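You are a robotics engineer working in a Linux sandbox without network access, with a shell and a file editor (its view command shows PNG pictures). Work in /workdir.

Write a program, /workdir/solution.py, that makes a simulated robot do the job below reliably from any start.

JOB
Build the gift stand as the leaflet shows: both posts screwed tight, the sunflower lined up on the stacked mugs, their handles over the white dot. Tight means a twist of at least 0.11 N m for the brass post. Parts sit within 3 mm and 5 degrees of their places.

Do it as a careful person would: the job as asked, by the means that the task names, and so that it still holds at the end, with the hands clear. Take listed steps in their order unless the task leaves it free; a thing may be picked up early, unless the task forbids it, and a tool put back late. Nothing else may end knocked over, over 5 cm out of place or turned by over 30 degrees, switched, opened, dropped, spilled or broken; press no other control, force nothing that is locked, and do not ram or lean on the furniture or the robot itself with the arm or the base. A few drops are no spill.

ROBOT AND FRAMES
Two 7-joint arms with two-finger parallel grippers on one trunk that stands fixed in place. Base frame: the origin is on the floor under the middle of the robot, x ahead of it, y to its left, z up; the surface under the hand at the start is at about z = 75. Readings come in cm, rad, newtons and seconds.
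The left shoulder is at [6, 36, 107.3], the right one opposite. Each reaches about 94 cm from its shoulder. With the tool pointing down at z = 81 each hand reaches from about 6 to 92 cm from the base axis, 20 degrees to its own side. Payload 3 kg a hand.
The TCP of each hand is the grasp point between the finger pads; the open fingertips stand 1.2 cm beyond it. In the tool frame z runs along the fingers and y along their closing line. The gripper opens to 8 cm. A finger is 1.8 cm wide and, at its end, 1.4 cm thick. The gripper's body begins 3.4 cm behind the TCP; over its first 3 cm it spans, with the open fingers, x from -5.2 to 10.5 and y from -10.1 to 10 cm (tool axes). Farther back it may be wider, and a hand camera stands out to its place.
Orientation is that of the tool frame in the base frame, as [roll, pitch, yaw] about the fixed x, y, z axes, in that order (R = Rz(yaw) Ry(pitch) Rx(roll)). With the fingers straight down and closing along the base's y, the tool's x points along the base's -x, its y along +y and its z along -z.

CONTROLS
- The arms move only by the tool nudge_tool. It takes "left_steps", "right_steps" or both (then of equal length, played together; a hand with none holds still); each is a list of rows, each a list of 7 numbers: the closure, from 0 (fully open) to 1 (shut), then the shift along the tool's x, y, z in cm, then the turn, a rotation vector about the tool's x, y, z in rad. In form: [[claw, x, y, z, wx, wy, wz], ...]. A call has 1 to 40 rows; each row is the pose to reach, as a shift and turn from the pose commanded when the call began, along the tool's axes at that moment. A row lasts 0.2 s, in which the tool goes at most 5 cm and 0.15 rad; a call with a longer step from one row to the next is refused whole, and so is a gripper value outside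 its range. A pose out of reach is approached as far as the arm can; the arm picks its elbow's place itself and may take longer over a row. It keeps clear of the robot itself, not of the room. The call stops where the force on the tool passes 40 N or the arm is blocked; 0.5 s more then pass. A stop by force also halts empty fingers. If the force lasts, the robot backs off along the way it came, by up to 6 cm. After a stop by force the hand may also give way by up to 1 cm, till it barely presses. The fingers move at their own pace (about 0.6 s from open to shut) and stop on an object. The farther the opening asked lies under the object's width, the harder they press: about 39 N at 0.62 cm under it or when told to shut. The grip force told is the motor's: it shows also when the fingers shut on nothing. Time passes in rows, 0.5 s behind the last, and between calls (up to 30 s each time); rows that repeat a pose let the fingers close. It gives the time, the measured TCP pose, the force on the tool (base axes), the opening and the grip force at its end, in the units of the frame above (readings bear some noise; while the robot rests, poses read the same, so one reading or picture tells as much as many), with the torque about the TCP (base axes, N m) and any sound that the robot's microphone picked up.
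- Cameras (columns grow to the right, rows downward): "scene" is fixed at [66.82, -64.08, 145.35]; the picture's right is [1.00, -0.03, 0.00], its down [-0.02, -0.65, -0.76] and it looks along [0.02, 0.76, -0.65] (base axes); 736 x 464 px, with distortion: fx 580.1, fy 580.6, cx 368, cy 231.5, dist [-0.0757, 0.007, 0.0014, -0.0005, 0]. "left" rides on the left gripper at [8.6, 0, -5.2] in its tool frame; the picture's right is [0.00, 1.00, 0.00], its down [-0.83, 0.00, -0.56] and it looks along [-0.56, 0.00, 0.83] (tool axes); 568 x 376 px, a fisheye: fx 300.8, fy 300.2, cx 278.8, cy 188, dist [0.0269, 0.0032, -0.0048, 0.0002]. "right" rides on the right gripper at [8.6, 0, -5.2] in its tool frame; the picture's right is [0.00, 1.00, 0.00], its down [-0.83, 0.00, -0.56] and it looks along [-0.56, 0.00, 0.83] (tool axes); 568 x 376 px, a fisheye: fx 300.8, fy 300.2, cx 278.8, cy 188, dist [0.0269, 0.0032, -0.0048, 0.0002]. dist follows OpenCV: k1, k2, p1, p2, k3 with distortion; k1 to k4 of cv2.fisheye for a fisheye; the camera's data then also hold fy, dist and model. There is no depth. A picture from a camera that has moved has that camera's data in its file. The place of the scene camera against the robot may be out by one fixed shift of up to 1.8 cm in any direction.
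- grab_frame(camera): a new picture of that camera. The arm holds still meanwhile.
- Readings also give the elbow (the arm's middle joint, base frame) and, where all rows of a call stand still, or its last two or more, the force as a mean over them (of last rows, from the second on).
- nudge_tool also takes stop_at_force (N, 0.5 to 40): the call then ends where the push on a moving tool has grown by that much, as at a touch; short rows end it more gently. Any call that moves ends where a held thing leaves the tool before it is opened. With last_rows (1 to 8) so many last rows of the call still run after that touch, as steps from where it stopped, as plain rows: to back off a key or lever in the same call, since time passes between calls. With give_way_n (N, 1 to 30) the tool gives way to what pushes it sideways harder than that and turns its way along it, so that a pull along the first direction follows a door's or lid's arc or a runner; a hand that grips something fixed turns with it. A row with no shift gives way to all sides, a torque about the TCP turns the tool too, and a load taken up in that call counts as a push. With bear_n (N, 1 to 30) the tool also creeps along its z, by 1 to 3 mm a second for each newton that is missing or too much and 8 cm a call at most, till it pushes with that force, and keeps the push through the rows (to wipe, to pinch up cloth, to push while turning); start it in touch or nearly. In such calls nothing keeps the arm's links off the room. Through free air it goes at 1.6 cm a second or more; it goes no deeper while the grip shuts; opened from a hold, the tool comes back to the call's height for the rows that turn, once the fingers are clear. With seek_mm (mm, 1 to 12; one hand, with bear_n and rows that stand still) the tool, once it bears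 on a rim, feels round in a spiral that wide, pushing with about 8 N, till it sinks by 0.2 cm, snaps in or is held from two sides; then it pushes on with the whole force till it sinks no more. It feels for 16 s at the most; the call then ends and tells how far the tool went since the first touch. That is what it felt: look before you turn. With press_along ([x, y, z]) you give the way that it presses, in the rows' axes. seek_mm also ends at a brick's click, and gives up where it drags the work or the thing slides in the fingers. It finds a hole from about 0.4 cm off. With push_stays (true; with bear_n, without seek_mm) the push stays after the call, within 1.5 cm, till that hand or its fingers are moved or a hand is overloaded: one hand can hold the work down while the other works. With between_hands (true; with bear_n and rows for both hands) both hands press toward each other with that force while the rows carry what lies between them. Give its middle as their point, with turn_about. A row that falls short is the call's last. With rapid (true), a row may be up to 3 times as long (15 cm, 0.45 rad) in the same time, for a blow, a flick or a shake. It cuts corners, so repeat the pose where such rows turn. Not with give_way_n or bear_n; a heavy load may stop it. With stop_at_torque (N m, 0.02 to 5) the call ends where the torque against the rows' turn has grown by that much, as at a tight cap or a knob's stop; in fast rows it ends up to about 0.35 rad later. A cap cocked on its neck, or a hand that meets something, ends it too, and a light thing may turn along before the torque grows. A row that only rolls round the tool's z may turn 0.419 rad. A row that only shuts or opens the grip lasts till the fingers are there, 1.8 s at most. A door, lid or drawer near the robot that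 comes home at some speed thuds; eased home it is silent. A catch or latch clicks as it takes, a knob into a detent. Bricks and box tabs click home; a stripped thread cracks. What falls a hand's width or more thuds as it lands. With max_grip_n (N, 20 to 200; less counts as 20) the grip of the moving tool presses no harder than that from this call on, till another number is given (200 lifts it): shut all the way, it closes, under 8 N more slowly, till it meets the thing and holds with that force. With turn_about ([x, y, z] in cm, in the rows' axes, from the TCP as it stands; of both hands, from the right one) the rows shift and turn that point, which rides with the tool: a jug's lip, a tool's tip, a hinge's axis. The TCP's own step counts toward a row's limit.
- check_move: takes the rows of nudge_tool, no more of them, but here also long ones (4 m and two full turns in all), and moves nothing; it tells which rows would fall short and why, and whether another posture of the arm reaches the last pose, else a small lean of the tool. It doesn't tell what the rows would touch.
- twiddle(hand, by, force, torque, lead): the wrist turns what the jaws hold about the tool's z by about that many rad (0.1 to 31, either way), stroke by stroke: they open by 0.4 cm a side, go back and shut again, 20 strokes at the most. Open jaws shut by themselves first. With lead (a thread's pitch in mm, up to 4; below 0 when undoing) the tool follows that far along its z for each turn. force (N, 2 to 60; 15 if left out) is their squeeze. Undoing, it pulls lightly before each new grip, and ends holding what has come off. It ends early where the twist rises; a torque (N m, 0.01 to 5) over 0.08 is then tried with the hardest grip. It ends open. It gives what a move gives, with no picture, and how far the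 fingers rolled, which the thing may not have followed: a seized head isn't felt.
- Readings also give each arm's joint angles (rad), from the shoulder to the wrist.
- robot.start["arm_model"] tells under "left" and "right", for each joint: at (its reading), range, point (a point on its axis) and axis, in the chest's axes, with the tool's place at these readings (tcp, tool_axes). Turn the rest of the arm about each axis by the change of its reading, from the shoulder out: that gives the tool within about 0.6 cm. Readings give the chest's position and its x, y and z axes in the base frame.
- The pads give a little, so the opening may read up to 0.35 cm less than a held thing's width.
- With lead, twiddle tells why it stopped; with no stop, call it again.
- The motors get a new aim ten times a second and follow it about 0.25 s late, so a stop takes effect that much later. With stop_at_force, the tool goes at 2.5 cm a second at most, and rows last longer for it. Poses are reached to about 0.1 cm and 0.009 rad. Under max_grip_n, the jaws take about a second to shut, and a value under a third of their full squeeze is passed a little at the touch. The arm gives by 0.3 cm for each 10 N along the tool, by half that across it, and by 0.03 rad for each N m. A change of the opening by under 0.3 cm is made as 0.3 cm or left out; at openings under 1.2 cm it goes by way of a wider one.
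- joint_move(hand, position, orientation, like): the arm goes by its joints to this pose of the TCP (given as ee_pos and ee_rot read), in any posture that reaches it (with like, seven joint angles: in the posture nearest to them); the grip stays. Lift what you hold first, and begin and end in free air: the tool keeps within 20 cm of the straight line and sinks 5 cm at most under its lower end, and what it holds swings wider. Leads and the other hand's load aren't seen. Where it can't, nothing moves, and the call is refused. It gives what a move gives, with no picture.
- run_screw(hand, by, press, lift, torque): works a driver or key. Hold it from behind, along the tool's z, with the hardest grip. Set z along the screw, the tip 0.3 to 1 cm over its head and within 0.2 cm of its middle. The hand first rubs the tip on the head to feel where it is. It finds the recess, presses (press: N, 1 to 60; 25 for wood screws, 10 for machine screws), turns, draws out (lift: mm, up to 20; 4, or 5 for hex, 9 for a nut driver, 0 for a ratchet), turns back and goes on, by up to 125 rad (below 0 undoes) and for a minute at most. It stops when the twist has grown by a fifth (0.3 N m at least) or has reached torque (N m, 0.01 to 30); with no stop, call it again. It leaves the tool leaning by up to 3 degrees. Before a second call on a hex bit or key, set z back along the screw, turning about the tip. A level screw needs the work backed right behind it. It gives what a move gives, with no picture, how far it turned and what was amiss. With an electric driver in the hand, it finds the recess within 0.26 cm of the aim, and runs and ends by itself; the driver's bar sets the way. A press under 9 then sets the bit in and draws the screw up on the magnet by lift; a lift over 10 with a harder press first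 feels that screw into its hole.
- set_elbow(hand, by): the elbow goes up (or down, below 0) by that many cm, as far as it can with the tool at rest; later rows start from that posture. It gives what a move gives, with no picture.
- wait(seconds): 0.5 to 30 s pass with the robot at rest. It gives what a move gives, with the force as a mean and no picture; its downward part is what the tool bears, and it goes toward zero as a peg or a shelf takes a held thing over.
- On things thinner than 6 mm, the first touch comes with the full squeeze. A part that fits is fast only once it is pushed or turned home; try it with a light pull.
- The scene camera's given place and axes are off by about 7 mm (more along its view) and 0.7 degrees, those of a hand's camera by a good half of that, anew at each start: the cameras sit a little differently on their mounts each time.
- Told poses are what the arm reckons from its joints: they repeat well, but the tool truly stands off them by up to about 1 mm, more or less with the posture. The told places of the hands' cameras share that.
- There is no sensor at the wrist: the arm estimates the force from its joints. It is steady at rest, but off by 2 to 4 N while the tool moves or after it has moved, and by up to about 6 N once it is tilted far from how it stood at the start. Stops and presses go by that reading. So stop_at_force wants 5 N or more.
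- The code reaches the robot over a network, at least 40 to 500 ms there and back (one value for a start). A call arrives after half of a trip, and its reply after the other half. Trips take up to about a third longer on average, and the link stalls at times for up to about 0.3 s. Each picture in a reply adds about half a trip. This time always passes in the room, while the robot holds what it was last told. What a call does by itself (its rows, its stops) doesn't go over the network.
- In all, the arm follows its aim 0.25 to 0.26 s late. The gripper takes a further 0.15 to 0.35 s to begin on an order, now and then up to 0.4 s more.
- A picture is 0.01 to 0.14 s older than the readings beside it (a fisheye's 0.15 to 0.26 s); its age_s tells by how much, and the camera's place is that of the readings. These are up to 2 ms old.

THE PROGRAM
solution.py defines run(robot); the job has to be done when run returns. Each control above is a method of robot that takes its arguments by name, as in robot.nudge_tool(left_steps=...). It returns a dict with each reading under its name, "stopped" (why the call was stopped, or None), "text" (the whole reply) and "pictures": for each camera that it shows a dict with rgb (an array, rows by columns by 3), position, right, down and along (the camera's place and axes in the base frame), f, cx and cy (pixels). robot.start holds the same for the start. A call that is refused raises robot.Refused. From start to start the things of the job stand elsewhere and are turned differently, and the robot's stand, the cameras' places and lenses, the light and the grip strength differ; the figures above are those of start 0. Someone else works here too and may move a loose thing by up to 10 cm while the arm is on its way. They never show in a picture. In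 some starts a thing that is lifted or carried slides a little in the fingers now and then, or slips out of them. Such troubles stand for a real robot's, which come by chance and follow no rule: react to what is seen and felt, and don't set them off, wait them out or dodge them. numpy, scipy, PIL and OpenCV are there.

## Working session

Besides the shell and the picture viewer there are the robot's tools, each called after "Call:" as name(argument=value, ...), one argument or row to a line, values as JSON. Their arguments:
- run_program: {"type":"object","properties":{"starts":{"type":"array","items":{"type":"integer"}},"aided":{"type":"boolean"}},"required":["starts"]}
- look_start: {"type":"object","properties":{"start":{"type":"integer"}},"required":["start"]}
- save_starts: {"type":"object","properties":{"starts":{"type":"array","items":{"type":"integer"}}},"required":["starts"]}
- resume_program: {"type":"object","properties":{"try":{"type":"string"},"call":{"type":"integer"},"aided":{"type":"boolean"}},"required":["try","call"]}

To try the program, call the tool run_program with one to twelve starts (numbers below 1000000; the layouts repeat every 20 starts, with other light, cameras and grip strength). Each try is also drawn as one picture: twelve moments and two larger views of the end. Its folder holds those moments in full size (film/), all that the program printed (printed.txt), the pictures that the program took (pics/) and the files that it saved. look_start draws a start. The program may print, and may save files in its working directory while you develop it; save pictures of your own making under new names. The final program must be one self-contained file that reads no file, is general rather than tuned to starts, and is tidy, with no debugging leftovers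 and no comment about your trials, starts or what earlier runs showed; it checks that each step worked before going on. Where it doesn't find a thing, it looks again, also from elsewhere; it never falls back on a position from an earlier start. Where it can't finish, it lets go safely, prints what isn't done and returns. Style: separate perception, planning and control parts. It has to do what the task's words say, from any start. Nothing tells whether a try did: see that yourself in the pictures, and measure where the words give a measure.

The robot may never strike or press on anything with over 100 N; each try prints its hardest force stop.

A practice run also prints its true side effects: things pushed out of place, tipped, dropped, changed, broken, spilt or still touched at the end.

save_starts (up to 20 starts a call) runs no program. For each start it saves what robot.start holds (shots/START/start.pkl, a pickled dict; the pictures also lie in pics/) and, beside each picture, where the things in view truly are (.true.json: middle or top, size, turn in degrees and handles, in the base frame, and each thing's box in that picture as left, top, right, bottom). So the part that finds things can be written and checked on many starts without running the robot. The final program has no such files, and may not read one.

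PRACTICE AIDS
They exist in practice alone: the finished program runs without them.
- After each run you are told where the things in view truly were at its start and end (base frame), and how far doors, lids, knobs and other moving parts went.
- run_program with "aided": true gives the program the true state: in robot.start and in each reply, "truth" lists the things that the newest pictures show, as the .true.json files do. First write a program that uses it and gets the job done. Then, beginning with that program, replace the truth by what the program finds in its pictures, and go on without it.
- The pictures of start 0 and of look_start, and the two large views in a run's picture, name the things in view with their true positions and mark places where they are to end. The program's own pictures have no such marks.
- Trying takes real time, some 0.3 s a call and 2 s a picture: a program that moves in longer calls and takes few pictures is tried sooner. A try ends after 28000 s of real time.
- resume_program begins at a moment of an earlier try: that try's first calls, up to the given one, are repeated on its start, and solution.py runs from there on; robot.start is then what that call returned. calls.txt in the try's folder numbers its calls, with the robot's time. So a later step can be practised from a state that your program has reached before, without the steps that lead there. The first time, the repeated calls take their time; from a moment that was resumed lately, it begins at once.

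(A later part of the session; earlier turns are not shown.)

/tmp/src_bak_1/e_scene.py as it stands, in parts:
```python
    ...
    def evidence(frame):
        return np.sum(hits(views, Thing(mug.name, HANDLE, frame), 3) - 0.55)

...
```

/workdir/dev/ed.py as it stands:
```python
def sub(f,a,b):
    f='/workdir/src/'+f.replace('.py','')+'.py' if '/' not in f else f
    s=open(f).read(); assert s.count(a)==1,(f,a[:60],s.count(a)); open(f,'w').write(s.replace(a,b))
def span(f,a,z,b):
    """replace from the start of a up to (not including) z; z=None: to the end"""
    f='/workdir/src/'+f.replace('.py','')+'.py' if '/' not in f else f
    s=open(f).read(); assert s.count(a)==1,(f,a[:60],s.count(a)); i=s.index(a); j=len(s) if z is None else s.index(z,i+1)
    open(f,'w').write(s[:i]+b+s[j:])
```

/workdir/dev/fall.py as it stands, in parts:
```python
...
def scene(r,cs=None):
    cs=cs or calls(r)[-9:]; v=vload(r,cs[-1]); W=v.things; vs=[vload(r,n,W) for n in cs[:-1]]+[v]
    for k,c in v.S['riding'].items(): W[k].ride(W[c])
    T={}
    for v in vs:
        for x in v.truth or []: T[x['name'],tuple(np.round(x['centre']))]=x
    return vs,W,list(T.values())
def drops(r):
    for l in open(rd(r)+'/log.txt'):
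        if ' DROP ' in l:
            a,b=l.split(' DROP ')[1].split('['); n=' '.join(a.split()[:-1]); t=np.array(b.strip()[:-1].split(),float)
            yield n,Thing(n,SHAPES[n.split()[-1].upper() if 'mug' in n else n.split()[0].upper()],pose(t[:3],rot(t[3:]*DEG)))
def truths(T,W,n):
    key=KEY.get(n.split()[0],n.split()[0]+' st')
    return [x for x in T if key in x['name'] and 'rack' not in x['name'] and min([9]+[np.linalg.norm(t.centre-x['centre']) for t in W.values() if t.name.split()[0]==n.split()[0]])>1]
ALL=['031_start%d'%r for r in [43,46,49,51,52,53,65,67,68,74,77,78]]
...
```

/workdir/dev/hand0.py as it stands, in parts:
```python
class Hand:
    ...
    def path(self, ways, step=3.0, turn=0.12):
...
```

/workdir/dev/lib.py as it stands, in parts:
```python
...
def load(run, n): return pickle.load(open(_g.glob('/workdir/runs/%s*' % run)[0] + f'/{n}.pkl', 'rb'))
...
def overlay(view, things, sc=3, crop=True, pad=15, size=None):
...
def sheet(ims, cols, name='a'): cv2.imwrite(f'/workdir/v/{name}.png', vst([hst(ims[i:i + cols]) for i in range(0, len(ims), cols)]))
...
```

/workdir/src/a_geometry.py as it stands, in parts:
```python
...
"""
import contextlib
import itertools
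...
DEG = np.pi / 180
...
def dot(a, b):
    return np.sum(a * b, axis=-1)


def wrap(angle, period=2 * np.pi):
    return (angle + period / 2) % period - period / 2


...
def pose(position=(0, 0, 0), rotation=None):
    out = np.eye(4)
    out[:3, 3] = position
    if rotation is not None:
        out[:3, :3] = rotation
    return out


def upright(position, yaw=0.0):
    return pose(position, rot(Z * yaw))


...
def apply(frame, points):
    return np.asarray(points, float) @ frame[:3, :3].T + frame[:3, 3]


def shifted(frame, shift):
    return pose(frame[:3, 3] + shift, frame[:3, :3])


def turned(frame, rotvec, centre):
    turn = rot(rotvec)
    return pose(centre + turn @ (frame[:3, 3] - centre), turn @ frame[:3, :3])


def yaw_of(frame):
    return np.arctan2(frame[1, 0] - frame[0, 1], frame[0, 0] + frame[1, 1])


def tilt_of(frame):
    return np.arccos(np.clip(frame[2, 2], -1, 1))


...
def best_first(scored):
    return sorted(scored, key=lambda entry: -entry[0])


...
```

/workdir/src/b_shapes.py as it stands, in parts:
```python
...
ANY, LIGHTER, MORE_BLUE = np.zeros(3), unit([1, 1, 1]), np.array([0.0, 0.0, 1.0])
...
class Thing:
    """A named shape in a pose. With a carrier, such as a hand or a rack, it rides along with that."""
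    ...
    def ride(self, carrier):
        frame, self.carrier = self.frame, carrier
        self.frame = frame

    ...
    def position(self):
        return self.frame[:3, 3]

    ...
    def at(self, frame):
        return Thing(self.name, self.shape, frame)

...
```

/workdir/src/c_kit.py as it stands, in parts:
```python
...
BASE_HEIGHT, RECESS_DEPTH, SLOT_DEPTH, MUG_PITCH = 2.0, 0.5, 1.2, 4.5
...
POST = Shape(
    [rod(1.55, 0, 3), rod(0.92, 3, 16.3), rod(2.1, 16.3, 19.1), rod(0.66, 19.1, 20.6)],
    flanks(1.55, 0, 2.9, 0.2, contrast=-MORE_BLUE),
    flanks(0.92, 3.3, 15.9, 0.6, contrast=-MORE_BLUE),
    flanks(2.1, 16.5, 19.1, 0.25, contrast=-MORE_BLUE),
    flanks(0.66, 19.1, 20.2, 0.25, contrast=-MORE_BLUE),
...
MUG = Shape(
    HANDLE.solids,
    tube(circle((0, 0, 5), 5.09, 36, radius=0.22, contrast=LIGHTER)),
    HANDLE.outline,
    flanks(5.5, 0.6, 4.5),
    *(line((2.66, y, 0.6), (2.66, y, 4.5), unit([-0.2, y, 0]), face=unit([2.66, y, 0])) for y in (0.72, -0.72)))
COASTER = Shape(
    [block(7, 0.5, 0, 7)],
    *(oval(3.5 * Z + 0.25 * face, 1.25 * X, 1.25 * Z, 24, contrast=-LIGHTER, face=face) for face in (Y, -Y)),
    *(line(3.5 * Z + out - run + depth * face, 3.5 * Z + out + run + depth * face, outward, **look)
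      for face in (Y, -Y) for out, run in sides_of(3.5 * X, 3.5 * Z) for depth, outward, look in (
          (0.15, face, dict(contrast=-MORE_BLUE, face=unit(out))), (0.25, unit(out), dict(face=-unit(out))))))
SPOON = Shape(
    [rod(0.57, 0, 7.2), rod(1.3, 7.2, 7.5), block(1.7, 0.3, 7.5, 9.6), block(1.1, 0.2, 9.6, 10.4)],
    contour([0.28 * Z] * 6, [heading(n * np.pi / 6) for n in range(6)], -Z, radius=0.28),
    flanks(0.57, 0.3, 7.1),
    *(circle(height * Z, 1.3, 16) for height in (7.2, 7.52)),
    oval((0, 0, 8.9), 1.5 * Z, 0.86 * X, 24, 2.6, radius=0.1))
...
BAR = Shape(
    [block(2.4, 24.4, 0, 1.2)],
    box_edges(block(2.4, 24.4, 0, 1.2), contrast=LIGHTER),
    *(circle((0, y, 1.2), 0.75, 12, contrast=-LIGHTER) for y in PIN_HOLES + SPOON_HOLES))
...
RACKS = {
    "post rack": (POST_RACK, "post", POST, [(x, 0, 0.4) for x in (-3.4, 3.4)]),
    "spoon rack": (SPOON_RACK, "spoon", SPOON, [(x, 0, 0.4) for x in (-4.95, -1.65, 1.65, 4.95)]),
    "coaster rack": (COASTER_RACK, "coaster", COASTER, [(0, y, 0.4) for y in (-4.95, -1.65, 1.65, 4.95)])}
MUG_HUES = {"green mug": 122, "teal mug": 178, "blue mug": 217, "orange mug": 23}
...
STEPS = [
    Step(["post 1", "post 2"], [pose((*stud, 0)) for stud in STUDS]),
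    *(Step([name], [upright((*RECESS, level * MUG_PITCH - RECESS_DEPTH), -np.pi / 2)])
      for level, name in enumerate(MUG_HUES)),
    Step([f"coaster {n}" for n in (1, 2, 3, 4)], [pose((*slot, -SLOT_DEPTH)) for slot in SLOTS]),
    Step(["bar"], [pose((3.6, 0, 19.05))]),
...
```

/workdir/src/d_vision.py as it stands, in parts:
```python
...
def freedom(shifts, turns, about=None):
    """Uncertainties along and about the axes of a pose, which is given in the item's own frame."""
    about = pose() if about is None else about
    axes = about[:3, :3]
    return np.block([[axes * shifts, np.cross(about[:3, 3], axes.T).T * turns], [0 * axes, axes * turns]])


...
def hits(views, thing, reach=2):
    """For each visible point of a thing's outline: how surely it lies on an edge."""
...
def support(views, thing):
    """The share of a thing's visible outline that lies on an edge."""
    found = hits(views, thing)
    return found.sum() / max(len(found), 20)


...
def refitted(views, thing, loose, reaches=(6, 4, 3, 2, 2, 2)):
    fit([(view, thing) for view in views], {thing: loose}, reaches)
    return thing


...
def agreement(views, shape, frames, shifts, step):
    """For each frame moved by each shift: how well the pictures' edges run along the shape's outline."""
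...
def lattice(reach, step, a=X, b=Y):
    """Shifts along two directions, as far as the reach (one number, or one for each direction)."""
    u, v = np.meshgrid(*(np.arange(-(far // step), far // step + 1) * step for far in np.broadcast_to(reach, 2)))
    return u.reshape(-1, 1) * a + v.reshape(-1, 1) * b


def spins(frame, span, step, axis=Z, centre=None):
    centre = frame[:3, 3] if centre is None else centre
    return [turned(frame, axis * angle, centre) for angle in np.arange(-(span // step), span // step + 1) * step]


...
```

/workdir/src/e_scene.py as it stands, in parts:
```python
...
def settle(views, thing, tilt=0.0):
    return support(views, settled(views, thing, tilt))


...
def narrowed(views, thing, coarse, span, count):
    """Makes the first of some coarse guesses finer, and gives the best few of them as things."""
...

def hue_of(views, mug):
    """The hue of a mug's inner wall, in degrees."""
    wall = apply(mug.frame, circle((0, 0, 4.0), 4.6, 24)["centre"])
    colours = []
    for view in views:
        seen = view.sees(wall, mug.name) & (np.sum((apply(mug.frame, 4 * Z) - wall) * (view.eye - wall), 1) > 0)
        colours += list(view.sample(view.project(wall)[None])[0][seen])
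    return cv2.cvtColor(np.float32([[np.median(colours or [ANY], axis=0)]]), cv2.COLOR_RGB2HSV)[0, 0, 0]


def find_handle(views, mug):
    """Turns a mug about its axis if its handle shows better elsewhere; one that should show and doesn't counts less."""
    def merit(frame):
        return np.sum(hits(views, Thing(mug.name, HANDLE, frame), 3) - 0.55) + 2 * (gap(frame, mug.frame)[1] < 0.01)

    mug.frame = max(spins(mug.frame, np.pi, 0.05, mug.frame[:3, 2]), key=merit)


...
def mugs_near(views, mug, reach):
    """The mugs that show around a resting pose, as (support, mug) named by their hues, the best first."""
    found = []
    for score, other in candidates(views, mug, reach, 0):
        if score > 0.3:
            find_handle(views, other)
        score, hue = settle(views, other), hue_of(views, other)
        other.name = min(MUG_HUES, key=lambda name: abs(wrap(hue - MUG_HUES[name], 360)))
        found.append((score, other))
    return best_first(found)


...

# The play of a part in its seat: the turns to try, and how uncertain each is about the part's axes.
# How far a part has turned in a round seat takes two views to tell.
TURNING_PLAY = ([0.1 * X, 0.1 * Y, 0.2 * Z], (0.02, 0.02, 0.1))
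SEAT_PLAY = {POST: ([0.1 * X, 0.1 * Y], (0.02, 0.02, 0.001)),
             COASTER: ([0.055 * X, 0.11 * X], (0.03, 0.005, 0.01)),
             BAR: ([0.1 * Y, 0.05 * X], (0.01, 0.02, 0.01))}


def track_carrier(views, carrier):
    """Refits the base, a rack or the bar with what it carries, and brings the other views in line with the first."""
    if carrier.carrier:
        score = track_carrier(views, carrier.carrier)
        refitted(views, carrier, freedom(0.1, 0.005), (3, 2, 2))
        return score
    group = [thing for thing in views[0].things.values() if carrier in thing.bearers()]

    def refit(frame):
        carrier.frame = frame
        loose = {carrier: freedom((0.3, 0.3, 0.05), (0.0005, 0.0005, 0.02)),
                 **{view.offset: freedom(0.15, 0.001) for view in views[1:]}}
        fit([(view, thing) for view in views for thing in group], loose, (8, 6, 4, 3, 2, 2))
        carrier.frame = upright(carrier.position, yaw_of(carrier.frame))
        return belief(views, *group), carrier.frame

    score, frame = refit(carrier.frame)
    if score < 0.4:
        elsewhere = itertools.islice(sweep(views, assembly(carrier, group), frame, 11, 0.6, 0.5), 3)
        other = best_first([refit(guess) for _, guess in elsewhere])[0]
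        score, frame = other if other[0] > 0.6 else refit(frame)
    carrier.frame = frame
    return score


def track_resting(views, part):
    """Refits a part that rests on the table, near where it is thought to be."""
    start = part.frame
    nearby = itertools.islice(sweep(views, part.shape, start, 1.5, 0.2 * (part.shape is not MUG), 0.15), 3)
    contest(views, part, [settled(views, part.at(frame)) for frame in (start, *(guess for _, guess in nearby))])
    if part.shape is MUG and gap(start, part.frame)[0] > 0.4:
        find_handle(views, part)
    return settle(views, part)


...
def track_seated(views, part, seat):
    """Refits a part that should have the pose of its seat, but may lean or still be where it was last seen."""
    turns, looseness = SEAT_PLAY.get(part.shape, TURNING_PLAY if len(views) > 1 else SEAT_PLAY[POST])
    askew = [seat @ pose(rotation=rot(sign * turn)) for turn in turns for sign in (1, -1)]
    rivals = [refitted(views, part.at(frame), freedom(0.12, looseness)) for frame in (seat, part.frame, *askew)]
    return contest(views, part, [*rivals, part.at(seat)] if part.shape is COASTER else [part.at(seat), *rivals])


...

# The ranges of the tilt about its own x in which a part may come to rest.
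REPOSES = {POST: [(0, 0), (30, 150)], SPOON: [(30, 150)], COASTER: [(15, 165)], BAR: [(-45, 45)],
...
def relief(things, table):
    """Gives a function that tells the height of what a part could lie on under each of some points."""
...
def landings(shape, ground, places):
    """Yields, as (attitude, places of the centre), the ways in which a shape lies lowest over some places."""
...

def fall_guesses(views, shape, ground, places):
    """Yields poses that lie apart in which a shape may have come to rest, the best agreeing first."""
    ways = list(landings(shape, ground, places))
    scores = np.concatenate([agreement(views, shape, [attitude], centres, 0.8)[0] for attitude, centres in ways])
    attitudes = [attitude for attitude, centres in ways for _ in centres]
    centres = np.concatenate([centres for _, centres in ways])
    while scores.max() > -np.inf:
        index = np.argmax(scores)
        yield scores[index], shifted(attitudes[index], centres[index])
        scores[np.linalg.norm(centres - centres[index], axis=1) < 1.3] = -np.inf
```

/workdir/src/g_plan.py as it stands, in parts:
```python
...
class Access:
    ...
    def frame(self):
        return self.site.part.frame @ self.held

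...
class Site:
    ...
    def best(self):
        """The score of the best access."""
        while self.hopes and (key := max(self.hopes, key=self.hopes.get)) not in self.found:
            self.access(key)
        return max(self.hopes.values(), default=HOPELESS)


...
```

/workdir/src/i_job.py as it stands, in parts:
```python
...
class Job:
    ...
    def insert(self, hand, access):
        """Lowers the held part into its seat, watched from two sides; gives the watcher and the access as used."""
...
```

View /workdir/v/a.png

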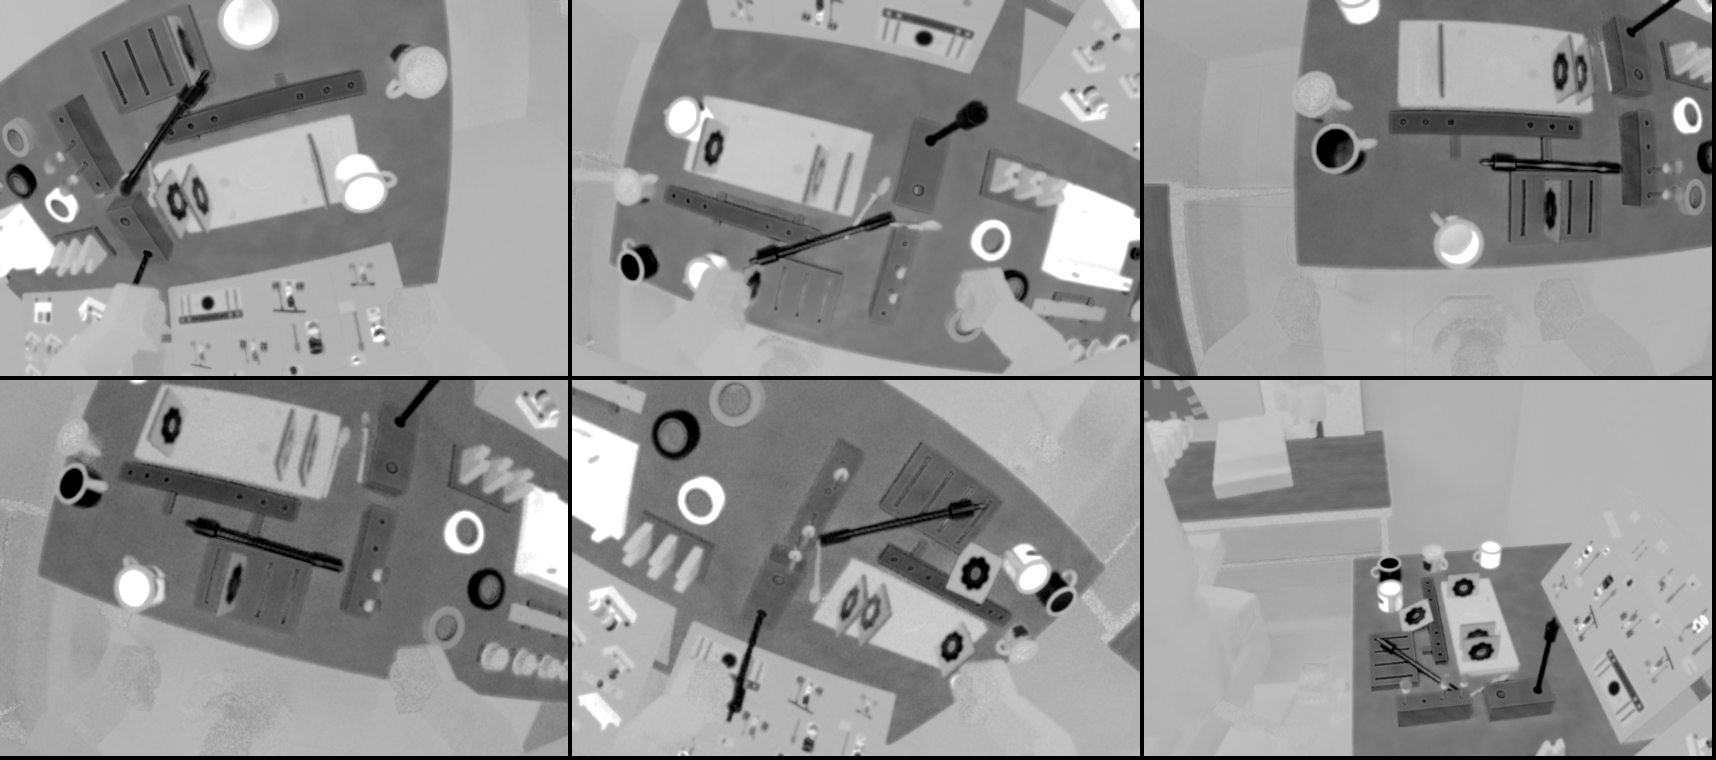

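```bash
cd /workdir && cat >> src/e_scene.py <<'E'


def metal_only(view, sign):
    """A view of what is thin and more blue (steel, sign 1) or less blue (brass, sign -1) than its surroundings."""
    red, _, blue = cv2.split(view.image)
    thin = cv2.morphologyEx(sign * (blue - red) / (blue + red + 0.1), cv2.MORPH_TOPHAT, np.ones((25, 25)))
    view = copy.copy(view)
    view.image, view.grains = np.clip(thin - 0.07, 0, 0.25)[..., None] * np.float32(0.7 * sign * MORE_BLUE), {}
    return view


def loosely_fitted(views, part):
    """Refits a part that may lie in any way, also turned about its own axis."""
    loose = freedom(0.5, 0.1, pose(part.shape.centre))
    refitted(views, part, loose, (6, 4, 3))
    if part.shape is MUG:
        find_handle(views, part)
    if part.shape is SPOON:
        part.frame = max(spins(part.frame, np.pi / 2, 0.3, part.frame[:3, 2]),
                         key=lambda frame: evidence(views, part.at(frame)))
    return refitted(views, part, loose, (3, 2, 2))
E
sed -i 's/^import contextlib/import contextlib\nimport copy/' src/a_geometry.py
cat > /tmp/t1.py <<'E'
import sys; sys.path.insert(0,'/workdir/dev')
from fall import *
for r in ALL[int(sys.argv[1])::2]:
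    vs0,W,T=scene(r); track_carrier(vs0,W['base']); table=W['base'].position[2]-2; g=relief(W.values(),table); done=set()
    for n,p in drops(r):
        if p.shape in done or p.shape not in (POST,SPOON): continue
        done.add(p.shape); t=time.time(); vs=[metal_only(v,1 if p.shape is SPOON else -1) for v in vs0]
        c=fall_guesses(vs,p.shape,g,p.centre*(1,1,0)+lattice(18,.8))
        fs=narrowed(vs,p,c,1.5/p.shape.radius,6); t1=time.time()
        for f in fs: loosely_fitted(vs,f)
        ev=[(evidence(vs,f),support(vs,f),i,f) for i,f in enumerate(fs)]; X_=truths(T,W,n)
        print(r,n,'%.0f+%.0fs'%(t1-t,time.time()-t1),[(x['centre'],x['tilt']) for x in X_],flush=True); seen=[]
        for e,s,i,f in best_first(ev):
            if len(seen)<3 and all(np.linalg.norm(f.centre-c)>1 for c in seen): seen.append(f.centre); print('     ev %.0f s %.2f #%d'%(e,s,i),f.centre,'d %.2f'%min([99]+[np.linalg.norm(f.centre-x['centre']) for x in X_]),'tilt %.0f'%(tilt_of(f.frame)/DEG),'plain %.2f'%support(vs0,f),'roll %.0f'%(np.arcsin(f.frame[2,0])/DEG))
E
./py /tmp/t1.py 0 > /tmp/o0 & ./py /tmp/t1.py 1 > /tmp/o1; wait; cat /tmp/o0 /tmp/o1
```

```text
031_start43 spoon 2 11+7s [([68.2, -17.2, 80.6], 5), ([83.6, -8.7, 77.4], 83)]
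     ev -28 s 0.30 #1 [76.42 -7.24 75.39] d 7.60 tilt 97 plain 0.33 roll -65
     ev -36 s 0.24 #0 [78.31 -6.81 76.12] d 5.76 tilt 118 plain 0.33 roll 62
     ev -54 s 0.27 #4 [65.9  -2.44 76.41] d 15.52 tilt 91 plain 0.49 roll 68
031_start43 post 2 24+3s [([78.0, -12.3, 85.3], 0)]
     ev 244 s 0.65 #0 [ 77.96 -12.41  85.17] d 0.18 tilt 0 plain 0.68 roll -0
     ev 70 s 0.47 #1 [ 77.96 -12.41  87.14] d 1.85 tilt 0 plain 0.43 roll -0
     ev -42 s 0.35 #2 [ 81.78 -17.07  89.31] d 7.28 tilt 0 plain 0.42 roll 0
031_start49 spoon 3 13+7s [([64.6, -17.1, 80.6], 2), ([79.1, -12.4, 75.7], 86)]
     ev 74 s 0.57 #3 [ 79.13 -12.46  75.78] d 0.11 tilt 86 plain 0.65 roll 86
     ev -48 s 0.15 #5 [78.44 -8.7  75.6 ] d 3.76 tilt 101 plain 0.15 roll -50
     ev -50 s 0.30 #2 [81.32  4.3  76.95] d 16.89 tilt 82 plain 0.25 roll 0
031_start52 spoon 4 13+6s [([64.6, -17.1, 80.6], 3), ([79.7, -11.1, 75.6], 87)]
     ev -38 s 0.19 #0 [78.36 -7.14 75.84] d 4.18 tilt 100 plain 0.17 roll 79
     ev -45 s 0.23 #1 [78.41 -9.27 75.66] d 2.24 tilt 96 plain 0.21 roll -51
     ev -70 s 0.26 #4 [80.91  4.23 76.82] d 15.42 tilt 83 plain 0.26 roll -17
031_start52 post 1 25+4s [([78.3, -12.8, 85.3], 0)]
     ev 233 s 0.64 #0 [ 78.39 -12.94  85.1 ] d 0.27 tilt 0 plain 0.66 roll 0
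     ev 144 s 0.55 #1 [ 78.38 -12.93  86.4 ] d 1.11 tilt 0 plain 0.48 roll 0
     ev -31 s 0.36 #3 [ 88.61 -17.09  89.22] d 11.83 tilt 0 plain 0.44 roll -0
031_start65 spoon 4 11+6s [([71.2, -17.0, 80.6], 2), ([78.8, -18.9, 75.6], 87)]
     ev 118 s 0.58 #0 [ 78.66 -18.98  75.64] d 0.17 tilt 88 plain 0.62 roll -37
     ev 56 s 0.50 #1 [ 77.73 -16.1   75.42] d 3.01 tilt 95 plain 0.44 roll 84
     ev -84 s 0.20 #2 [78.16 -7.56 77.58] d 11.53 tilt 99 plain 0.34 roll -51
031_start65 post 1 26+4s [([80.2, -15.3, 89.3], 0)]
     ev 320 s 0.72 #0 [ 80.15 -15.39  89.18] d 0.16 tilt 0 plain 0.76 roll -0
     ev 33 s 0.45 #3 [ 88.45 -17.07  89.32] d 8.44 tilt 0 plain 0.50 roll -0
     ev 24 s 0.43 #2 [ 80.15 -15.39  86.79] d 2.51 tilt 0 plain 0.46 roll 0
031_start68 spoon 4 10+6s [([70.6, -7.9, 75.6], 87), ([80.6, -7.5, 75.6], 87)]
     ev 177 s 0.66 #0 [70.57 -7.88 75.65] d 0.06 tilt 87 plain 0.66 roll 5
     ev 122 s 0.64 #1 [80.55 -7.45 75.58] d 0.07 tilt 88 plain 0.61 roll 9
     ev 71 s 0.52 #2 [67.7  -7.78 75.49] d 2.90 tilt 94 plain 0.48 roll -51
031_start68 post 2 23+3s [([83.0, -8.4, 85.3], 0)]
     ev 243 s 0.67 #0 [83.09 -8.41 85.17] d 0.16 tilt 0 plain 0.59 roll 0
     ev 168 s 0.69 #3 [ 81.82 -12.04  85.08] d 3.83 tilt 0 plain 0.69 roll -0
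     ev 54 s 0.46 #1 [83.06 -8.39 87.38] d 2.08 tilt 1 plain 0.36 roll 0
031_start77 spoon 4 10+6s [([74.8, -5.4, 76.9], 70), ([82.0, -11.3, 75.6], 87)]
     ev 49 s 0.51 #2 [76.31 -5.3  77.89] d 1.80 tilt 66 plain 0.55 roll -63
     ev -34 s 0.33 #0 [65.89 -5.78 76.55] d 8.92 tilt 87 plain 0.51 roll 63
     ev -60 s 0.31 #5 [68.43  0.55 76.68] d 8.72 tilt 94 plain 0.10 roll 84
031_start77 post 1 16+2s [([81.8, -17.0, 85.7], 0)]
     ev 65 s 0.49 #1 [ 81.7  -17.06  87.44] d 1.75 tilt 0 plain 0.54 roll -0
     ev -23 s 0.35 #3 [ 88.59 -17.18  87.93] d 7.15 tilt 2 plain 0.43 roll 1
     ev -28 s 0.37 #0 [ 81.7  -17.05  89.39] d 3.69 tilt 0 plain 0.41 roll -0
031_start46 spoon 1 11+7s [([77.6, -11.2, 75.6], 87), ([76.8, -17.3, 75.5], 87)]
     ev -71 s 0.29 #0 [65.97 -5.51 76.82] d 13.01 tilt 86 plain 0.44 roll -85
     ev -73 s 0.30 #1 [70.2  -2.66 77.14] d 11.40 tilt 89 plain 0.38 roll 52
     ev -100 s 0.25 #4 [ 75.6  -12.    77.75] d 3.04 tilt 119 plain 0.37 roll 55
031_start46 post 1 26+3s [([71.9, -6.1, 77.9], 90)]
     ev 282 s 0.67 #5 [71.97 -6.22 77.86] d 0.14 tilt 91 plain 0.38 roll -2
     ev 60 s 0.46 #3 [72.72 -7.35 77.83] d 1.49 tilt 88 plain 0.29 roll 3
031_start51 spoon 2 11+7s [([79.8, -3.0, 75.6], 87), ([85.1, -0.8, 78.2], 103)]
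     ev 105 s 0.58 #0 [85.12 -0.85 78.15] d 0.07 tilt 105 plain 0.68 roll 71
     ev 104 s 0.59 #5 [79.85 -3.01 75.65] d 0.07 tilt 87 plain 0.57 roll 59
     ev 31 s 0.46 #3 [77.03 -3.02 75.49] d 2.77 tilt 94 plain 0.43 roll -49
031_start51 post 2 27+3s [([87.7, -4.9, 79.5], 90)]
     ev 256 s 0.67 #1 [87.83 -4.99 79.31] d 0.25 tilt 90 plain 0.54 roll 3
     ev 42 s 0.45 #4 [81.82 -6.98 89.23] d 11.56 tilt 0 plain 0.48 roll 0
     ev 32 s 0.43 #2 [87.94 -3.33 79.01] d 1.66 tilt 94 plain 0.38 roll 1
031_start53 spoon 4 13+7s [([81.8, -5.2, 75.6], 87), ([85.2, -8.6, 75.6], 87)]
     ev 71 s 0.53 #4 [85.19 -8.57 75.7 ] d 0.10 tilt 88 plain 0.63 roll 41
     ev 11 s 0.42 #3 [68.39  1.26 76.51] d 14.91 tilt 88 plain 0.46 roll -81
     ev -4 s 0.39 #2 [68.22  4.94 76.34] d 16.96 tilt 77 plain 0.47 roll -76
031_start53 post 1 26+3s [([68.7, 1.1, 76.0], 89)]
     ev 209 s 0.61 #0 [68.77  1.   75.96] d 0.13 tilt 88 plain 0.35 roll -4
     ev 22 s 0.44 #4 [68.85 -4.11 75.58] d 5.23 tilt 91 plain 0.23 roll 1
     ev 2 s 0.40 #3 [68.61  1.96 76.64] d 1.08 tilt 86 plain 0.21 roll -3
031_start67 spoon 3 11+6s [([64.7, -7.0, 80.6], 1), ([71.1, -7.1, 80.6], 4)]
     ev -72 s 0.26 #5 [61.01 12.95 76.65] d 20.67 tilt 85 plain 0.32 roll -17
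     ev -81 s 0.29 #4 [68.57  9.51 76.55] d 17.28 tilt 87 plain 0.36 roll -26
     ev -87 s 0.28 #0 [69.65 13.64 76.64] d 21.16 tilt 90 plain 0.30 roll 23
031_start67 post 1 23+3s [([79.4, -3.2, 85.3], 0)]
     ev 296 s 0.71 #0 [79.47 -3.13 85.13] d 0.19 tilt 0 plain 0.72 roll -0
     ev 165 s 0.77 #4 [88.66 -6.92 85.49] d 9.98 tilt 0 plain 0.84 roll 0
     ev 132 s 0.53 #1 [79.48 -3.14 86.69] d 1.39 tilt 0 plain 0.49 roll -0
031_start74 spoon 4 10+6s [([81.1, -6.0, 75.6], 87), ([81.2, -7.9, 75.6], 87)]
     ev 75 s 0.57 #2 [81.08 -6.05 75.49] d 0.13 tilt 88 plain 0.63 roll -48
     ev -41 s 0.30 #0 [64.38 -0.66 76.4 ] d 17.57 tilt 89 plain 0.44 roll 57
     ev -55 s 0.28 #1 [61.97 -0.68 76.35] d 19.87 tilt 91 plain 0.43 roll 86
031_start74 post 2 21+2s [([88.6, -12.0, 85.7], 0)]
     ev 55 s 0.50 #2 [ 88.65 -11.99  87.76] d 2.06 tilt 0 plain 0.55 roll 0
     ev -0 s 0.40 #1 [ 88.64 -11.94  89.22] d 3.52 tilt 0 plain 0.45 roll 0
     ev -29 s 0.36 #0 [ 81.83 -11.98  89.22] d 7.63 tilt 0 plain 0.41 roll -0
031_start78 spoon 2 7+5s [([80.5, -12.4, 75.6], 87)]
     ev 92 s 0.60 #4 [ 80.75 -12.35  75.43] d 0.31 tilt 90 plain 0.61 roll -40
     ev -12 s 0.38 #5 [71.97  8.23 77.5 ] d 22.40 tilt 97 plain 0.37 roll 78
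     ev -43 s 0.17 #0 [78.41 -7.2  75.85] d 5.61 tilt 102 plain 0.25 roll 51
031_start78 post 1 22+4s [([67.9, -7.3, 77.1], 84)]
     ev 286 s 0.69 #2 [68.14 -7.35 76.93] d 0.30 tilt 84 plain 0.42 roll -1
     ev 20 s 0.42 #1 [69.09 -8.32 76.76] d 1.61 tilt 97 plain 0.27 roll -1
     ev 2 s 0.40 #3 [ 88.66 -16.98  89.27] d 25.94 tilt 0 plain 0.47 roll -0
```

```bash
cd /workdir && cat > /tmp/t5.py <<'E'
import sys; sys.path.insert(0,'/workdir/dev')
from fall import *
F=pickle.load(open('/workdir/dev/fallen.pkl','rb')); ims=[]
for r in ['031_start43','031_start46','031_start52','031_start77']:
    vs0,W,T=scene(r); track_carrier(vs0,W['base']); table=W['base'].position[2]-2; g=relief(W.values(),table)
    vs=[metal_only(v,1) for v in vs0]; p=next(p for n,p in drops(r) if p.shape is SPOON)
    gs=list(itertools.islice(fall_guesses(vs,SPOON,g,p.centre*(1,1,0)+lattice(18,.8)),400)); C=np.array([apply(f,SPOON.centre) for _,f in gs])
    for n,f,x in F[r]:
        if 'spoon' in n and x['tilt']>30:
            q=Thing(n,SPOON,f); best=max((loosely_fitted(vs,q.at(turned(f,Z*a,q.centre))) for a in (0,np.pi)),key=lambda t:evidence(vs,t))
            i=next((i for i,c in enumerate(C) if np.linalg.norm(c-x['centre'])<1.5),None)
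            print(r,x['centre'],'s %.2f ev %.0f'%(support(vs,best),evidence(vs,best)),'rank',i,i is not None and ('%.2f'%gs[i][0],np.dot(gs[i][1][:3,2],best.frame[:3,2]).round(2)),'top %.2f'%gs[0][0],'own %.2f'%agreement(vs,SPOON,[best.frame],np.zeros((1,3)),.8)[0,0],[len(hits([v],best)) for v in vs])
            if len(ims)<12:
                for k in np.argsort([-len(hits([v],best)) for v in vs])[:2]:
                    w=copy.copy(vs[k]); w.image=np.abs(w.image.sum(-1,keepdims=True))*np.float32([5,5,5]); ims+=[overlay(vs0[k],[best],crop='all',size=(280,280)),overlay(w,[best],crop='all',size=(280,280))]
sheet(ims,4)
E
./py /tmp/t5.py
```

```text
031_start43 [83.6, -8.7, 77.4] s 0.30 ev -37 rank 15 ('0.25', np.float64(0.52)) top 0.34 own 0.15 [24, 25, 44, 28, 46, 50, 60, 57, 44]
031_start46 [77.6, -11.2, 75.6] s 0.48 ev 43 rank 32 ('0.25', np.float64(0.95)) top 0.38 own 0.23 [66, 25, 34, 55, 86, 55, 69, 87, 45]
031_start46 [76.8, -17.3, 75.5] s 0.45 ev 26 rank 61 ('0.22', np.float64(-0.99)) top 0.38 own 0.30 [35, 76, 77, 46, 49, 63, 80, 57, 48]
031_start52 [79.7, -11.1, 75.6] s 0.28 ev -54 rank 7 ('0.30', np.float64(0.91)) top 0.35 own 0.39 [45, 16, 20, 41, 79, 81, 75, 78, 22]
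031_start77 [74.8, -5.4, 76.9] s 0.21 ev -90 rank 2 ('0.41', np.float64(-0.75)) top 0.44 own 0.03 [57, 46, 50, 57, 57, 61, 43, 55, 41]
031_start77 [82.0, -11.3, 75.6] s 0.55 ev 61 rank 22 ('0.28', np.float64(1.0)) top 0.44 own 0.30 [19, 17, 14, 19, 84, 86, 69, 86, 17]
```

View /workdir/v/a.png

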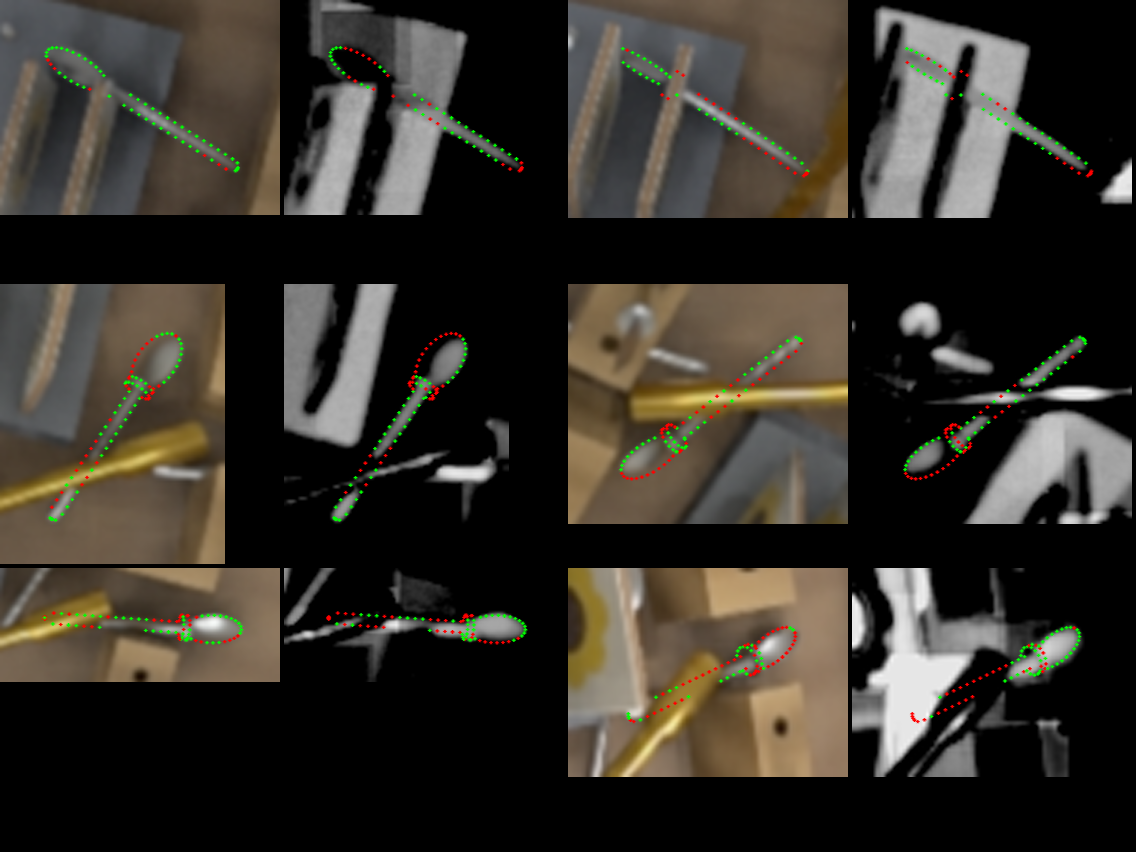

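```bash
cd /workdir && grep -l draw_out runs/*/log.txt; grep -A22 draw_out runs/033_start81/log.txt | cut -c1-220 | head -40; grep -h -A14 "approach bar" runs/033_start95/log.txt | cut -c1-200 | tail -32
```

```text
runs/033_start81/log.txt
runs/033_start95/log.txt
#582 1218s draw_out
#583 1250s     l 1 c1.00  [80.46, 18.27, 86.54] F [2.4, -1.1, -0.7] T [0.1, 0.3, -0.37] w 0.0 J [ 0.2  0.9 -0.1  1.2  0.6  1.  -1.7] E2 
#585 1254s     r 18 c0.00  [45.96, -41.02, 106.01] F [-0.7, 1.7, 0.6] T [-0.17, -0.06, -0.03] w 7.76 J [-0.6 -0.5  0.4  2.5  0.2  1.  -0.2] E7 
#587 1260s     l 18 c1.00  [65.15, -7.02, 82.29] F [2.3, 0.0, -1.4] T [-0.07, 0.29, -0.35] w 0.0 J [ 0.7  0.8 -0.1  1.5  0.5  0.7 -1.3] E2 
#588 1263s     l 10 c1.00 {'stop_at_force': 6.0} [65.2, -6.95, 77.8] F [1.9, 0.1, 1.2] T [-0.03, 0.21, -0.21] w 0.0 J [ 0.7  0.9 -0.1  1.5  0.5  0.6 -1.3] E2 
#589 1265s     l 11 c1.00 {'stop_at_force': 6.0} [65.27, -6.98, 77.6] F [2.3, -0.4, 0.0] T [0.03, 0.25, -0.26] w 0.0 J [ 0.7  0.9 -0.1  1.5  0.5  0.6 -1.3] E2 stopped in row 8 (left hand): force
#590 1271s     l 27 c1.00 {'bear_n': 6.0, 'press_along': [0.25881904510252074, 3.169619151431765e-17, 0.9659258262890683]} [58.38, -6.88, 77.6] F [5.5, -0.4, 6.0] T [0.23, 0.41, -0.16] w 0.0 J [ 0.7  0.8 -0.1  1.8  0.5  
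#591 1274s     l 11 c1.00  [58.31, -6.87, 82.23] F [1.0, -0.4, 0.1] T [-0.05, 0.08, -0.32] w 0.0 J [ 0.7  0.7 -0.1  1.8  0.5  0.6 -1.3] E1 
#594 1276s contest [117, 117, 117, 117]
#594 1276s resting bar 0.93 [68.13 -7.4  74.99  0.    0.   89.07] moved [-0.1   0.08  0.01  0.    0.    0.03] TRUE [68.2, -7.3, 75.6] yaw 179.0 tilt 0 z [75.0, 76.2]
#594 1276s STEP bar cpu 316
#594 1276s approach bar l az-1 p10D w2.4 s1.4
#595 1280s     l 1 c0.50  [58.3, -6.88, 82.2] F [1.0, -0.4, 0.2] T [-0.05, 0.08, -0.32] w 4.0 J [ 0.7  0.7 -0.1  1.8  0.5  0.6 -1.3] E1 
#597 1284s     l 15 c0.50  [56.17, -7.29, 81.25] F [2.2, 0.3, -0.5] T [-0.03, 0.37, -0.24] w 4.0 J [ 1.3  0.8 -0.6  1.8  0.6  0.6  0.4] E12 
#599 1285s contest [83, 83, 83, 83]
#599 1285s resting bar 0.99 [68.21 -7.42 75.    0.    0.   88.87] moved [-0.01 -0.08  0.    0.    0.   -0.2 ] TRUE [68.2, -7.3, 75.6] yaw 179.0 tilt 0 z [75.0, 76.2]
#600 1286s     l 1 c0.50  [56.22, -7.11, 81.22] F [2.6, -0.4, -0.7] T [0.02, 0.42, -0.26] w 4.0 J [ 1.3  0.8 -0.6  1.8  0.6  0.6  0.4] E12 
#601 1289s     l 11 c0.50 {'stop_at_force': 8.0} [57.04, -7.16, 76.34] F [1.2, -1.4, -0.5] T [0.24, 0.14, -0.18] w 4.0 J [ 1.2  0.9 -0.5  1.8  0.6  0.5  0.4] E12 
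#602 1291s     l 1 c1.00  [57.03, -7.17, 76.34] F [0.9, -1.5, -0.8] T [0.22, 0.13, -0.2] w 2.38 J [ 1.2  0.9 -0.5  1.8  0.6  0.5  0.4] E12 
#603 1294s     l 15 c1.00 {'stop_at_force': 15.0} [57.02, -7.17, 83.29] F [1.7, -1.8, -2.2] T [0.23, 0.28, -0.14] w 2.38 J [ 1.3  0.8 -0.6  1.8  0.5  0.6  0.4] E11 
#603 1294s put bar l az-59 p12D w2.4 s1.5 [85.58  8.43 96.01 -0.   -6.   -0.09] w 2.38
#605 1300s     l 19 c1.00  [85.52, 19.56, 101.53] F [1.3, -1.1, -1.2] T [-0.01, 0.19, -0.27] w 2.38 J [ 0.3  1.  -0.3  0.8  0.4  1.3 -1.5] E2 
#607 1305s     r 19 c0.00  [73.75, 5.25, 108.36] F [1.7, 1.7, -1.1] T [-0.12, -0.04, -0.08] w 7.76 J [ 0.1  0.6  0.6  1.5 -0.8  0.7  0.8] E7 
#657 1384s approach bar l az1 p15U w2.4 s1.5
#658 1389s     l 1 c0.50  [58.14, -12.26, 82.07] F [-1.5, -0.4, -1.6] T [0.07, 0.03, 0.0] w 4.0 J [ 0.5  0.9  0.3  1.5 -0.3  0.9 -0.6] E5 
#660 1393s     l 18 c0.50  [55.75, -12.31, 81.13] F [-0.5, 0.1, 1.2] T [-0.04, 0.24, -0.13] w 4.0 J [ 0.4  0.8  0.4  1.7 -0.9  0.6 -1.8] E7 
#662 1395s contest [39, 39, 39, 39]
#662 1395s resting bar 1.00 [ 68.16 -12.07  74.98   0.     0.    90.78] moved [ 0.08  0.04  0.    0.    0.   -0.05] TRUE [68.2, -12.1, 75.6] yaw 1.0 tilt 0 z [75.0, 76.2]
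#663 1396s     l 1 c0.50  [55.73, -12.17, 81.21] F [0.1, -1.4, -0.1] T [0.04, 0.32, -0.02] w 4.0 J [ 0.4  0.8  0.4  1.7 -0.9  0.7 -1.8] E7 
#664 1400s     l 11 c0.50 {'stop_at_force': 8.0} [56.97, -12.27, 76.42] F [-0.7, 0.6, 0.5] T [-0.2, 0.19, -0.07] w 4.0 J [ 0.4  0.9  0.4  1.6 -0.9  0.6 -1.7] E7 
#665 1401s     l 1 c1.00  [56.97, -12.26, 76.42] F [-1.3, -0.5, 0.8] T [-0.06, 0.18, -0.06] w 2.38 J [ 0.4  0.9  0.4  1.6 -0.9  0.6 -1.7] E7 
#666 1404s     l 10 c1.00 {'stop_at_force': 15.0} [57.02, -12.27, 80.86] F [0.0, -0.5, -1.3] T [-0.05, 0.28, -0.11] w 2.38 J [ 0.4  0.8  0.4  1.7 -0.8  0.7 -1.8] E7 
#666 1404s put bar l az-68 p16U w2.4 s1.4 [85.73  3.67 95.96  0.04 -6.    0.81] w 2.38
#668 1413s     l 26 c1.00  [68.78, -1.11, 102.47] F [-0.9, 0.4, -0.9] T [-0.16, 0.12, 0.13] w 2.38 J [ 0.3  0.5  0.3  1.6 -0.2  0.9 -0.5] E3 
#669 1417s     l 17 c1.00  [80.45, 10.12, 102.06] F [-1.2, 0.2, -1.5] T [-0.11, 0.28, 0.13] w 2.38 J [0.3 0.7 0.  1.2 0.2 1.  1. ] E0 
#670 1420s     l 8 c1.00  [85.3, 14.77, 101.8] F [-1.4, 0.2, -0.5] T [0.08, 0.26, 0.09] w 2.38 J [ 0.2  1.  -0.1  0.8  0.3  1.3  1.7] E0 
#672 1425s     r 18 c0.03  [73.67, 0.57, 108.6] F [-1.9, 0.7, -2.0] T [0.02, -0.22, -0.19] w 7.78 J [ 0.4  0.4  0.2  1.6 -0.4  0.5  0.5] E2 
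#673 1426s     r 1 c0.00  [73.67, 0.58, 108.59] F [-2.0, 0.7, -2.0] T [0.01, -0.24, -0.18] w 7.78 J [ 0.4  0.4  0.2  1.6 -0.4  0.5  0.5] E2 
```

```bash
cd /workdir && cat > /tmp/e2.py <<'E'
import sys; sys.path.insert(0,'/workdir/dev')
from ed import *
# ---- perception
span('e_scene','def fall_guesses',None,'''def fall_guesses(views, shape, ground, places):
    """Yields poses that differ in which a shape may have come to rest, as (agreement, pose), the best first."""
    ways = list(landings(shape, ground, places))
    scores = np.concatenate([agreement(views, shape, [attitude], centres, 0.8)[0] for attitude, centres in ways])
    attitudes = np.float32([attitude for attitude, centres in ways for _ in centres])
    centres = np.concatenate([centres for _, centres in ways])
    while scores.max() > -np.inf:
        index = np.argmax(scores)
        yield scores[index], shifted(attitudes[index], centres[index])
        near = np.flatnonzero(np.linalg.norm(centres - centres[index], axis=1) < 1.3)
        scores[near[attitudes[near, :3, 2] @ attitudes[index, :3, 2] > 0.5]] = -np.inf


def loosely_fitted(views, part):
    """Refits a part that may lie in any way, also turned about its own axis."""
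    loose = freedom(0.5, 0.1, pose(part.shape.centre))
    refitted(views, part, loose, (6, 4, 3))
    if part.shape is MUG:
        find_handle(views, part)
    if part.shape is SPOON:
        part.frame = max(spins(part.frame, 1.3, 0.42, part.frame[:3, 2]), key=lambda at: evidence(views, part.at(at)))
    return refitted(views, part, loose, (3, 2, 2))


def seats_of(part, things):
    """The places for a part in its rack and on the stand, each as the part in it."""
    seats = [(name, pose(at)) for name, (*_, shape, places) in RACKS.items() if shape is part.shape for at in places]
    seats += [(step.carrier, place) for step in STEPS if part.name in step.names for place in step.places]
    return [Thing(part.name, part.shape, place, things[name]) for name, place in seats if name in things]


def find_part(views, part, reach):
    """Looks for a part in the seats and within a reach of where it last was; tells whether it was found."""
    things = views[0].things
    others = [other for other in things.values() if other is not part]
    ground, seats = relief(others, things["base"].position[2] - BASE_HEIGHT), seats_of(part, things)
    metal = metal_views(views, part)
    coarse = fall_guesses(metal or views, part.shape, ground, part.centre * (1, 1, 0) + lattice(reach, 0.8))
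    found = narrowed(metal or views, part, coarse, 1.5 / part.shape.radius, 12 if part.shape is SPOON else 6)
    found = [loosely_fitted(views + metal, part.at(other.frame)) for other in (part, *seats, *found)]
    found = [one for one in found if all(np.linalg.norm(one.centre - other.centre) > 1.2 for other in others
                                         if other.shape is part.shape)]
    found = [one for one in found if part.shape is not MUG or mug_name(views, one) == part.name]
    best = max(found, key=lambda one: evidence(views + metal, one), default=None)
    if not best or support(views + metal, best) < (0.43 if metal else 0.52):
        return False
    part.carrier = None
    part.frame = best.frame if tilt_of(best.frame) > 0.035 else upright(best.position, yaw_of(best.frame))
    for seat in seats:
        if np.linalg.norm(seat.centre - part.centre) < 1.5 and tilt_of(part.frame) < 0.3:
            part.ride(seat.carrier)
    return True
''')
sub('e_scene','''# The ranges of the tilt about its own x in which''','''# The ranges of the tilt about its own x, in degrees, in which''')
sub('e_scene','''def hue_of(views, mug):
    """The hue of a mug's inner wall, in degrees."""''','''def mug_name(views, mug):
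    """Names a mug by the hue of its inner wall."""''')
sub('e_scene','''    return cv2.cvtColor(np.float32([[np.median(colours or [ANY], axis=0)]]), cv2.COLOR_RGB2HSV)[0, 0, 0]
''','''    hue = cv2.cvtColor(np.float32([[np.median(colours or [ANY], axis=0)]]), cv2.COLOR_RGB2HSV)[0, 0, 0]
    return min(MUG_HUES, key=lambda name: abs(wrap(hue - MUG_HUES[name], 360)))
''')
sub('e_scene','''        score, hue = settle(views, other), hue_of(views, other)
        other.name = min(MUG_HUES, key=lambda name: abs(wrap(hue - MUG_HUES[name], 360)))
        found.append((score, other))
''','''        score, other.name = settle(views, other), mug_name(views, other)
        found.append((score, other))
''')
span('e_scene','# The play of a part in its seat','def track_carrier','''# The play of a part in its seat: the turns to try, and how uncertain each is about the part's axes.
SEAT_PLAY = {POST: ([0.1 * X, 0.1 * Y], (0.02, 0.02, 0.001)),
             MUG: ([0.1 * X, 0.1 * Y, 0.2 * Z], (0.02, 0.02, 0.1)),
             COASTER: ([0.055 * X, 0.11 * X], (0.03, 0.005, 0.01)),
             BAR: ([0.1 * Y, 0.05 * X], (0.01, 0.02, 0.01)),
             SPOON: ([0.1 * X, 0.1 * Y, 1.0 * Z], (0.02, 0.02, 0.001))}


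def metal_views(views, part):
    """For a part of steel or brass: the views with only what is thin and more or less blue than its surroundings."""
    sign = {SPOON: 1, POST: -1}.get(part.shape)
    views = [copy.copy(view) for view in views if sign]
    for view in views:
        red, _, blue = cv2.split(view.image)
        thin = cv2.morphologyEx(sign * (blue - red) / (blue + red + 0.1), cv2.MORPH_TOPHAT, np.ones((25, 25)))
        view.image, view.grains = np.clip(thin - 0.07, 0, 0.25)[..., None] * np.float32(0.7 * sign * MORE_BLUE), {}
    return views


''')
sub('e_scene','''    start = part.frame
    nearby''','''    start, views = part.frame, views + metal_views(views, part)
    nearby''')
sub('e_scene','''SEAT_PLAY.get(part.shape, TURNING_PLAY if len(views) > 1 else SEAT_PLAY[POST])''','SEAT_PLAY[part.shape]')
E
./py /tmp/e2.py; cat > dev/fall2.py <<'E'
from fall import *
kinds=sys.argv[2].split(',') if len(sys.argv)>2 else None
sup=[]; _s=support
import lib
for r in ALL[int(sys.argv[1])::2]:
    vs,W,T=scene(r); track_carrier(vs,W['base']); ps=[p for n,p in drops(r)]
    for p in ps[::-1]:
        n=p.name; t=time.time(); X_=truths(T,W,n)
        if kinds and n.split()[0] not in kinds and n.split()[-1] not in kinds:
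            continue
        ok=find_part(vs,p,18)
        if ok: W[n]=p
        x=min(X_,key=lambda x:np.linalg.norm(p.centre-x['centre']),default=None)
        print(r[4:],n,'%.0fs'%(time.time()-t),ok,'s %.2f'%support(vs+metal_views(vs,p),p),x and ('d %.2f'%np.linalg.norm(p.centre-x['centre']),x['centre'],x['tilt']),'tilt %.0f'%(tilt_of(p.frame)/DEG),p.carrier and p.carrier.name,'yaw %.0f'%wrap(yaw_of(p.frame)/DEG-x['yaw'],360 if p.shape is MUG else 90) if x else '',flush=True)
        if ok: pickle.dump({k:(v.frame) for k,v in W.items()},open('/tmp/found_%s.pkl'%r,'wb'))
import resource; print('peak MB',resource.getrusage(resource.RUSAGE_SELF).ru_maxrss//1024)
E
(./py dev/fall2.py 0 > /tmp/o0 2>&1 &) ; (./py dev/fall2.py 1 > /tmp/o1 2>&1 &) ; sleep 100; cat /tmp/o0 /tmp/o1
```

```text
start43 post 2 38s True s 0.65 ('d 0.18', [78.0, -12.3, 85.3], 0) tilt 0 None yaw -29
start43 orange mug 55s True s 0.92 ('d 0.17', [63.8, 25.0, 77.5], 0) tilt 0 None yaw -0
start46 post 1 35s True s 0.52 ('d 0.22', [71.9, -6.1, 77.9], 90) tilt 90 None yaw 1
start46 blue mug 61s True s 0.94 ('d 0.11', [83.4, 16.7, 79.5], 0) tilt 0 None yaw 1
```

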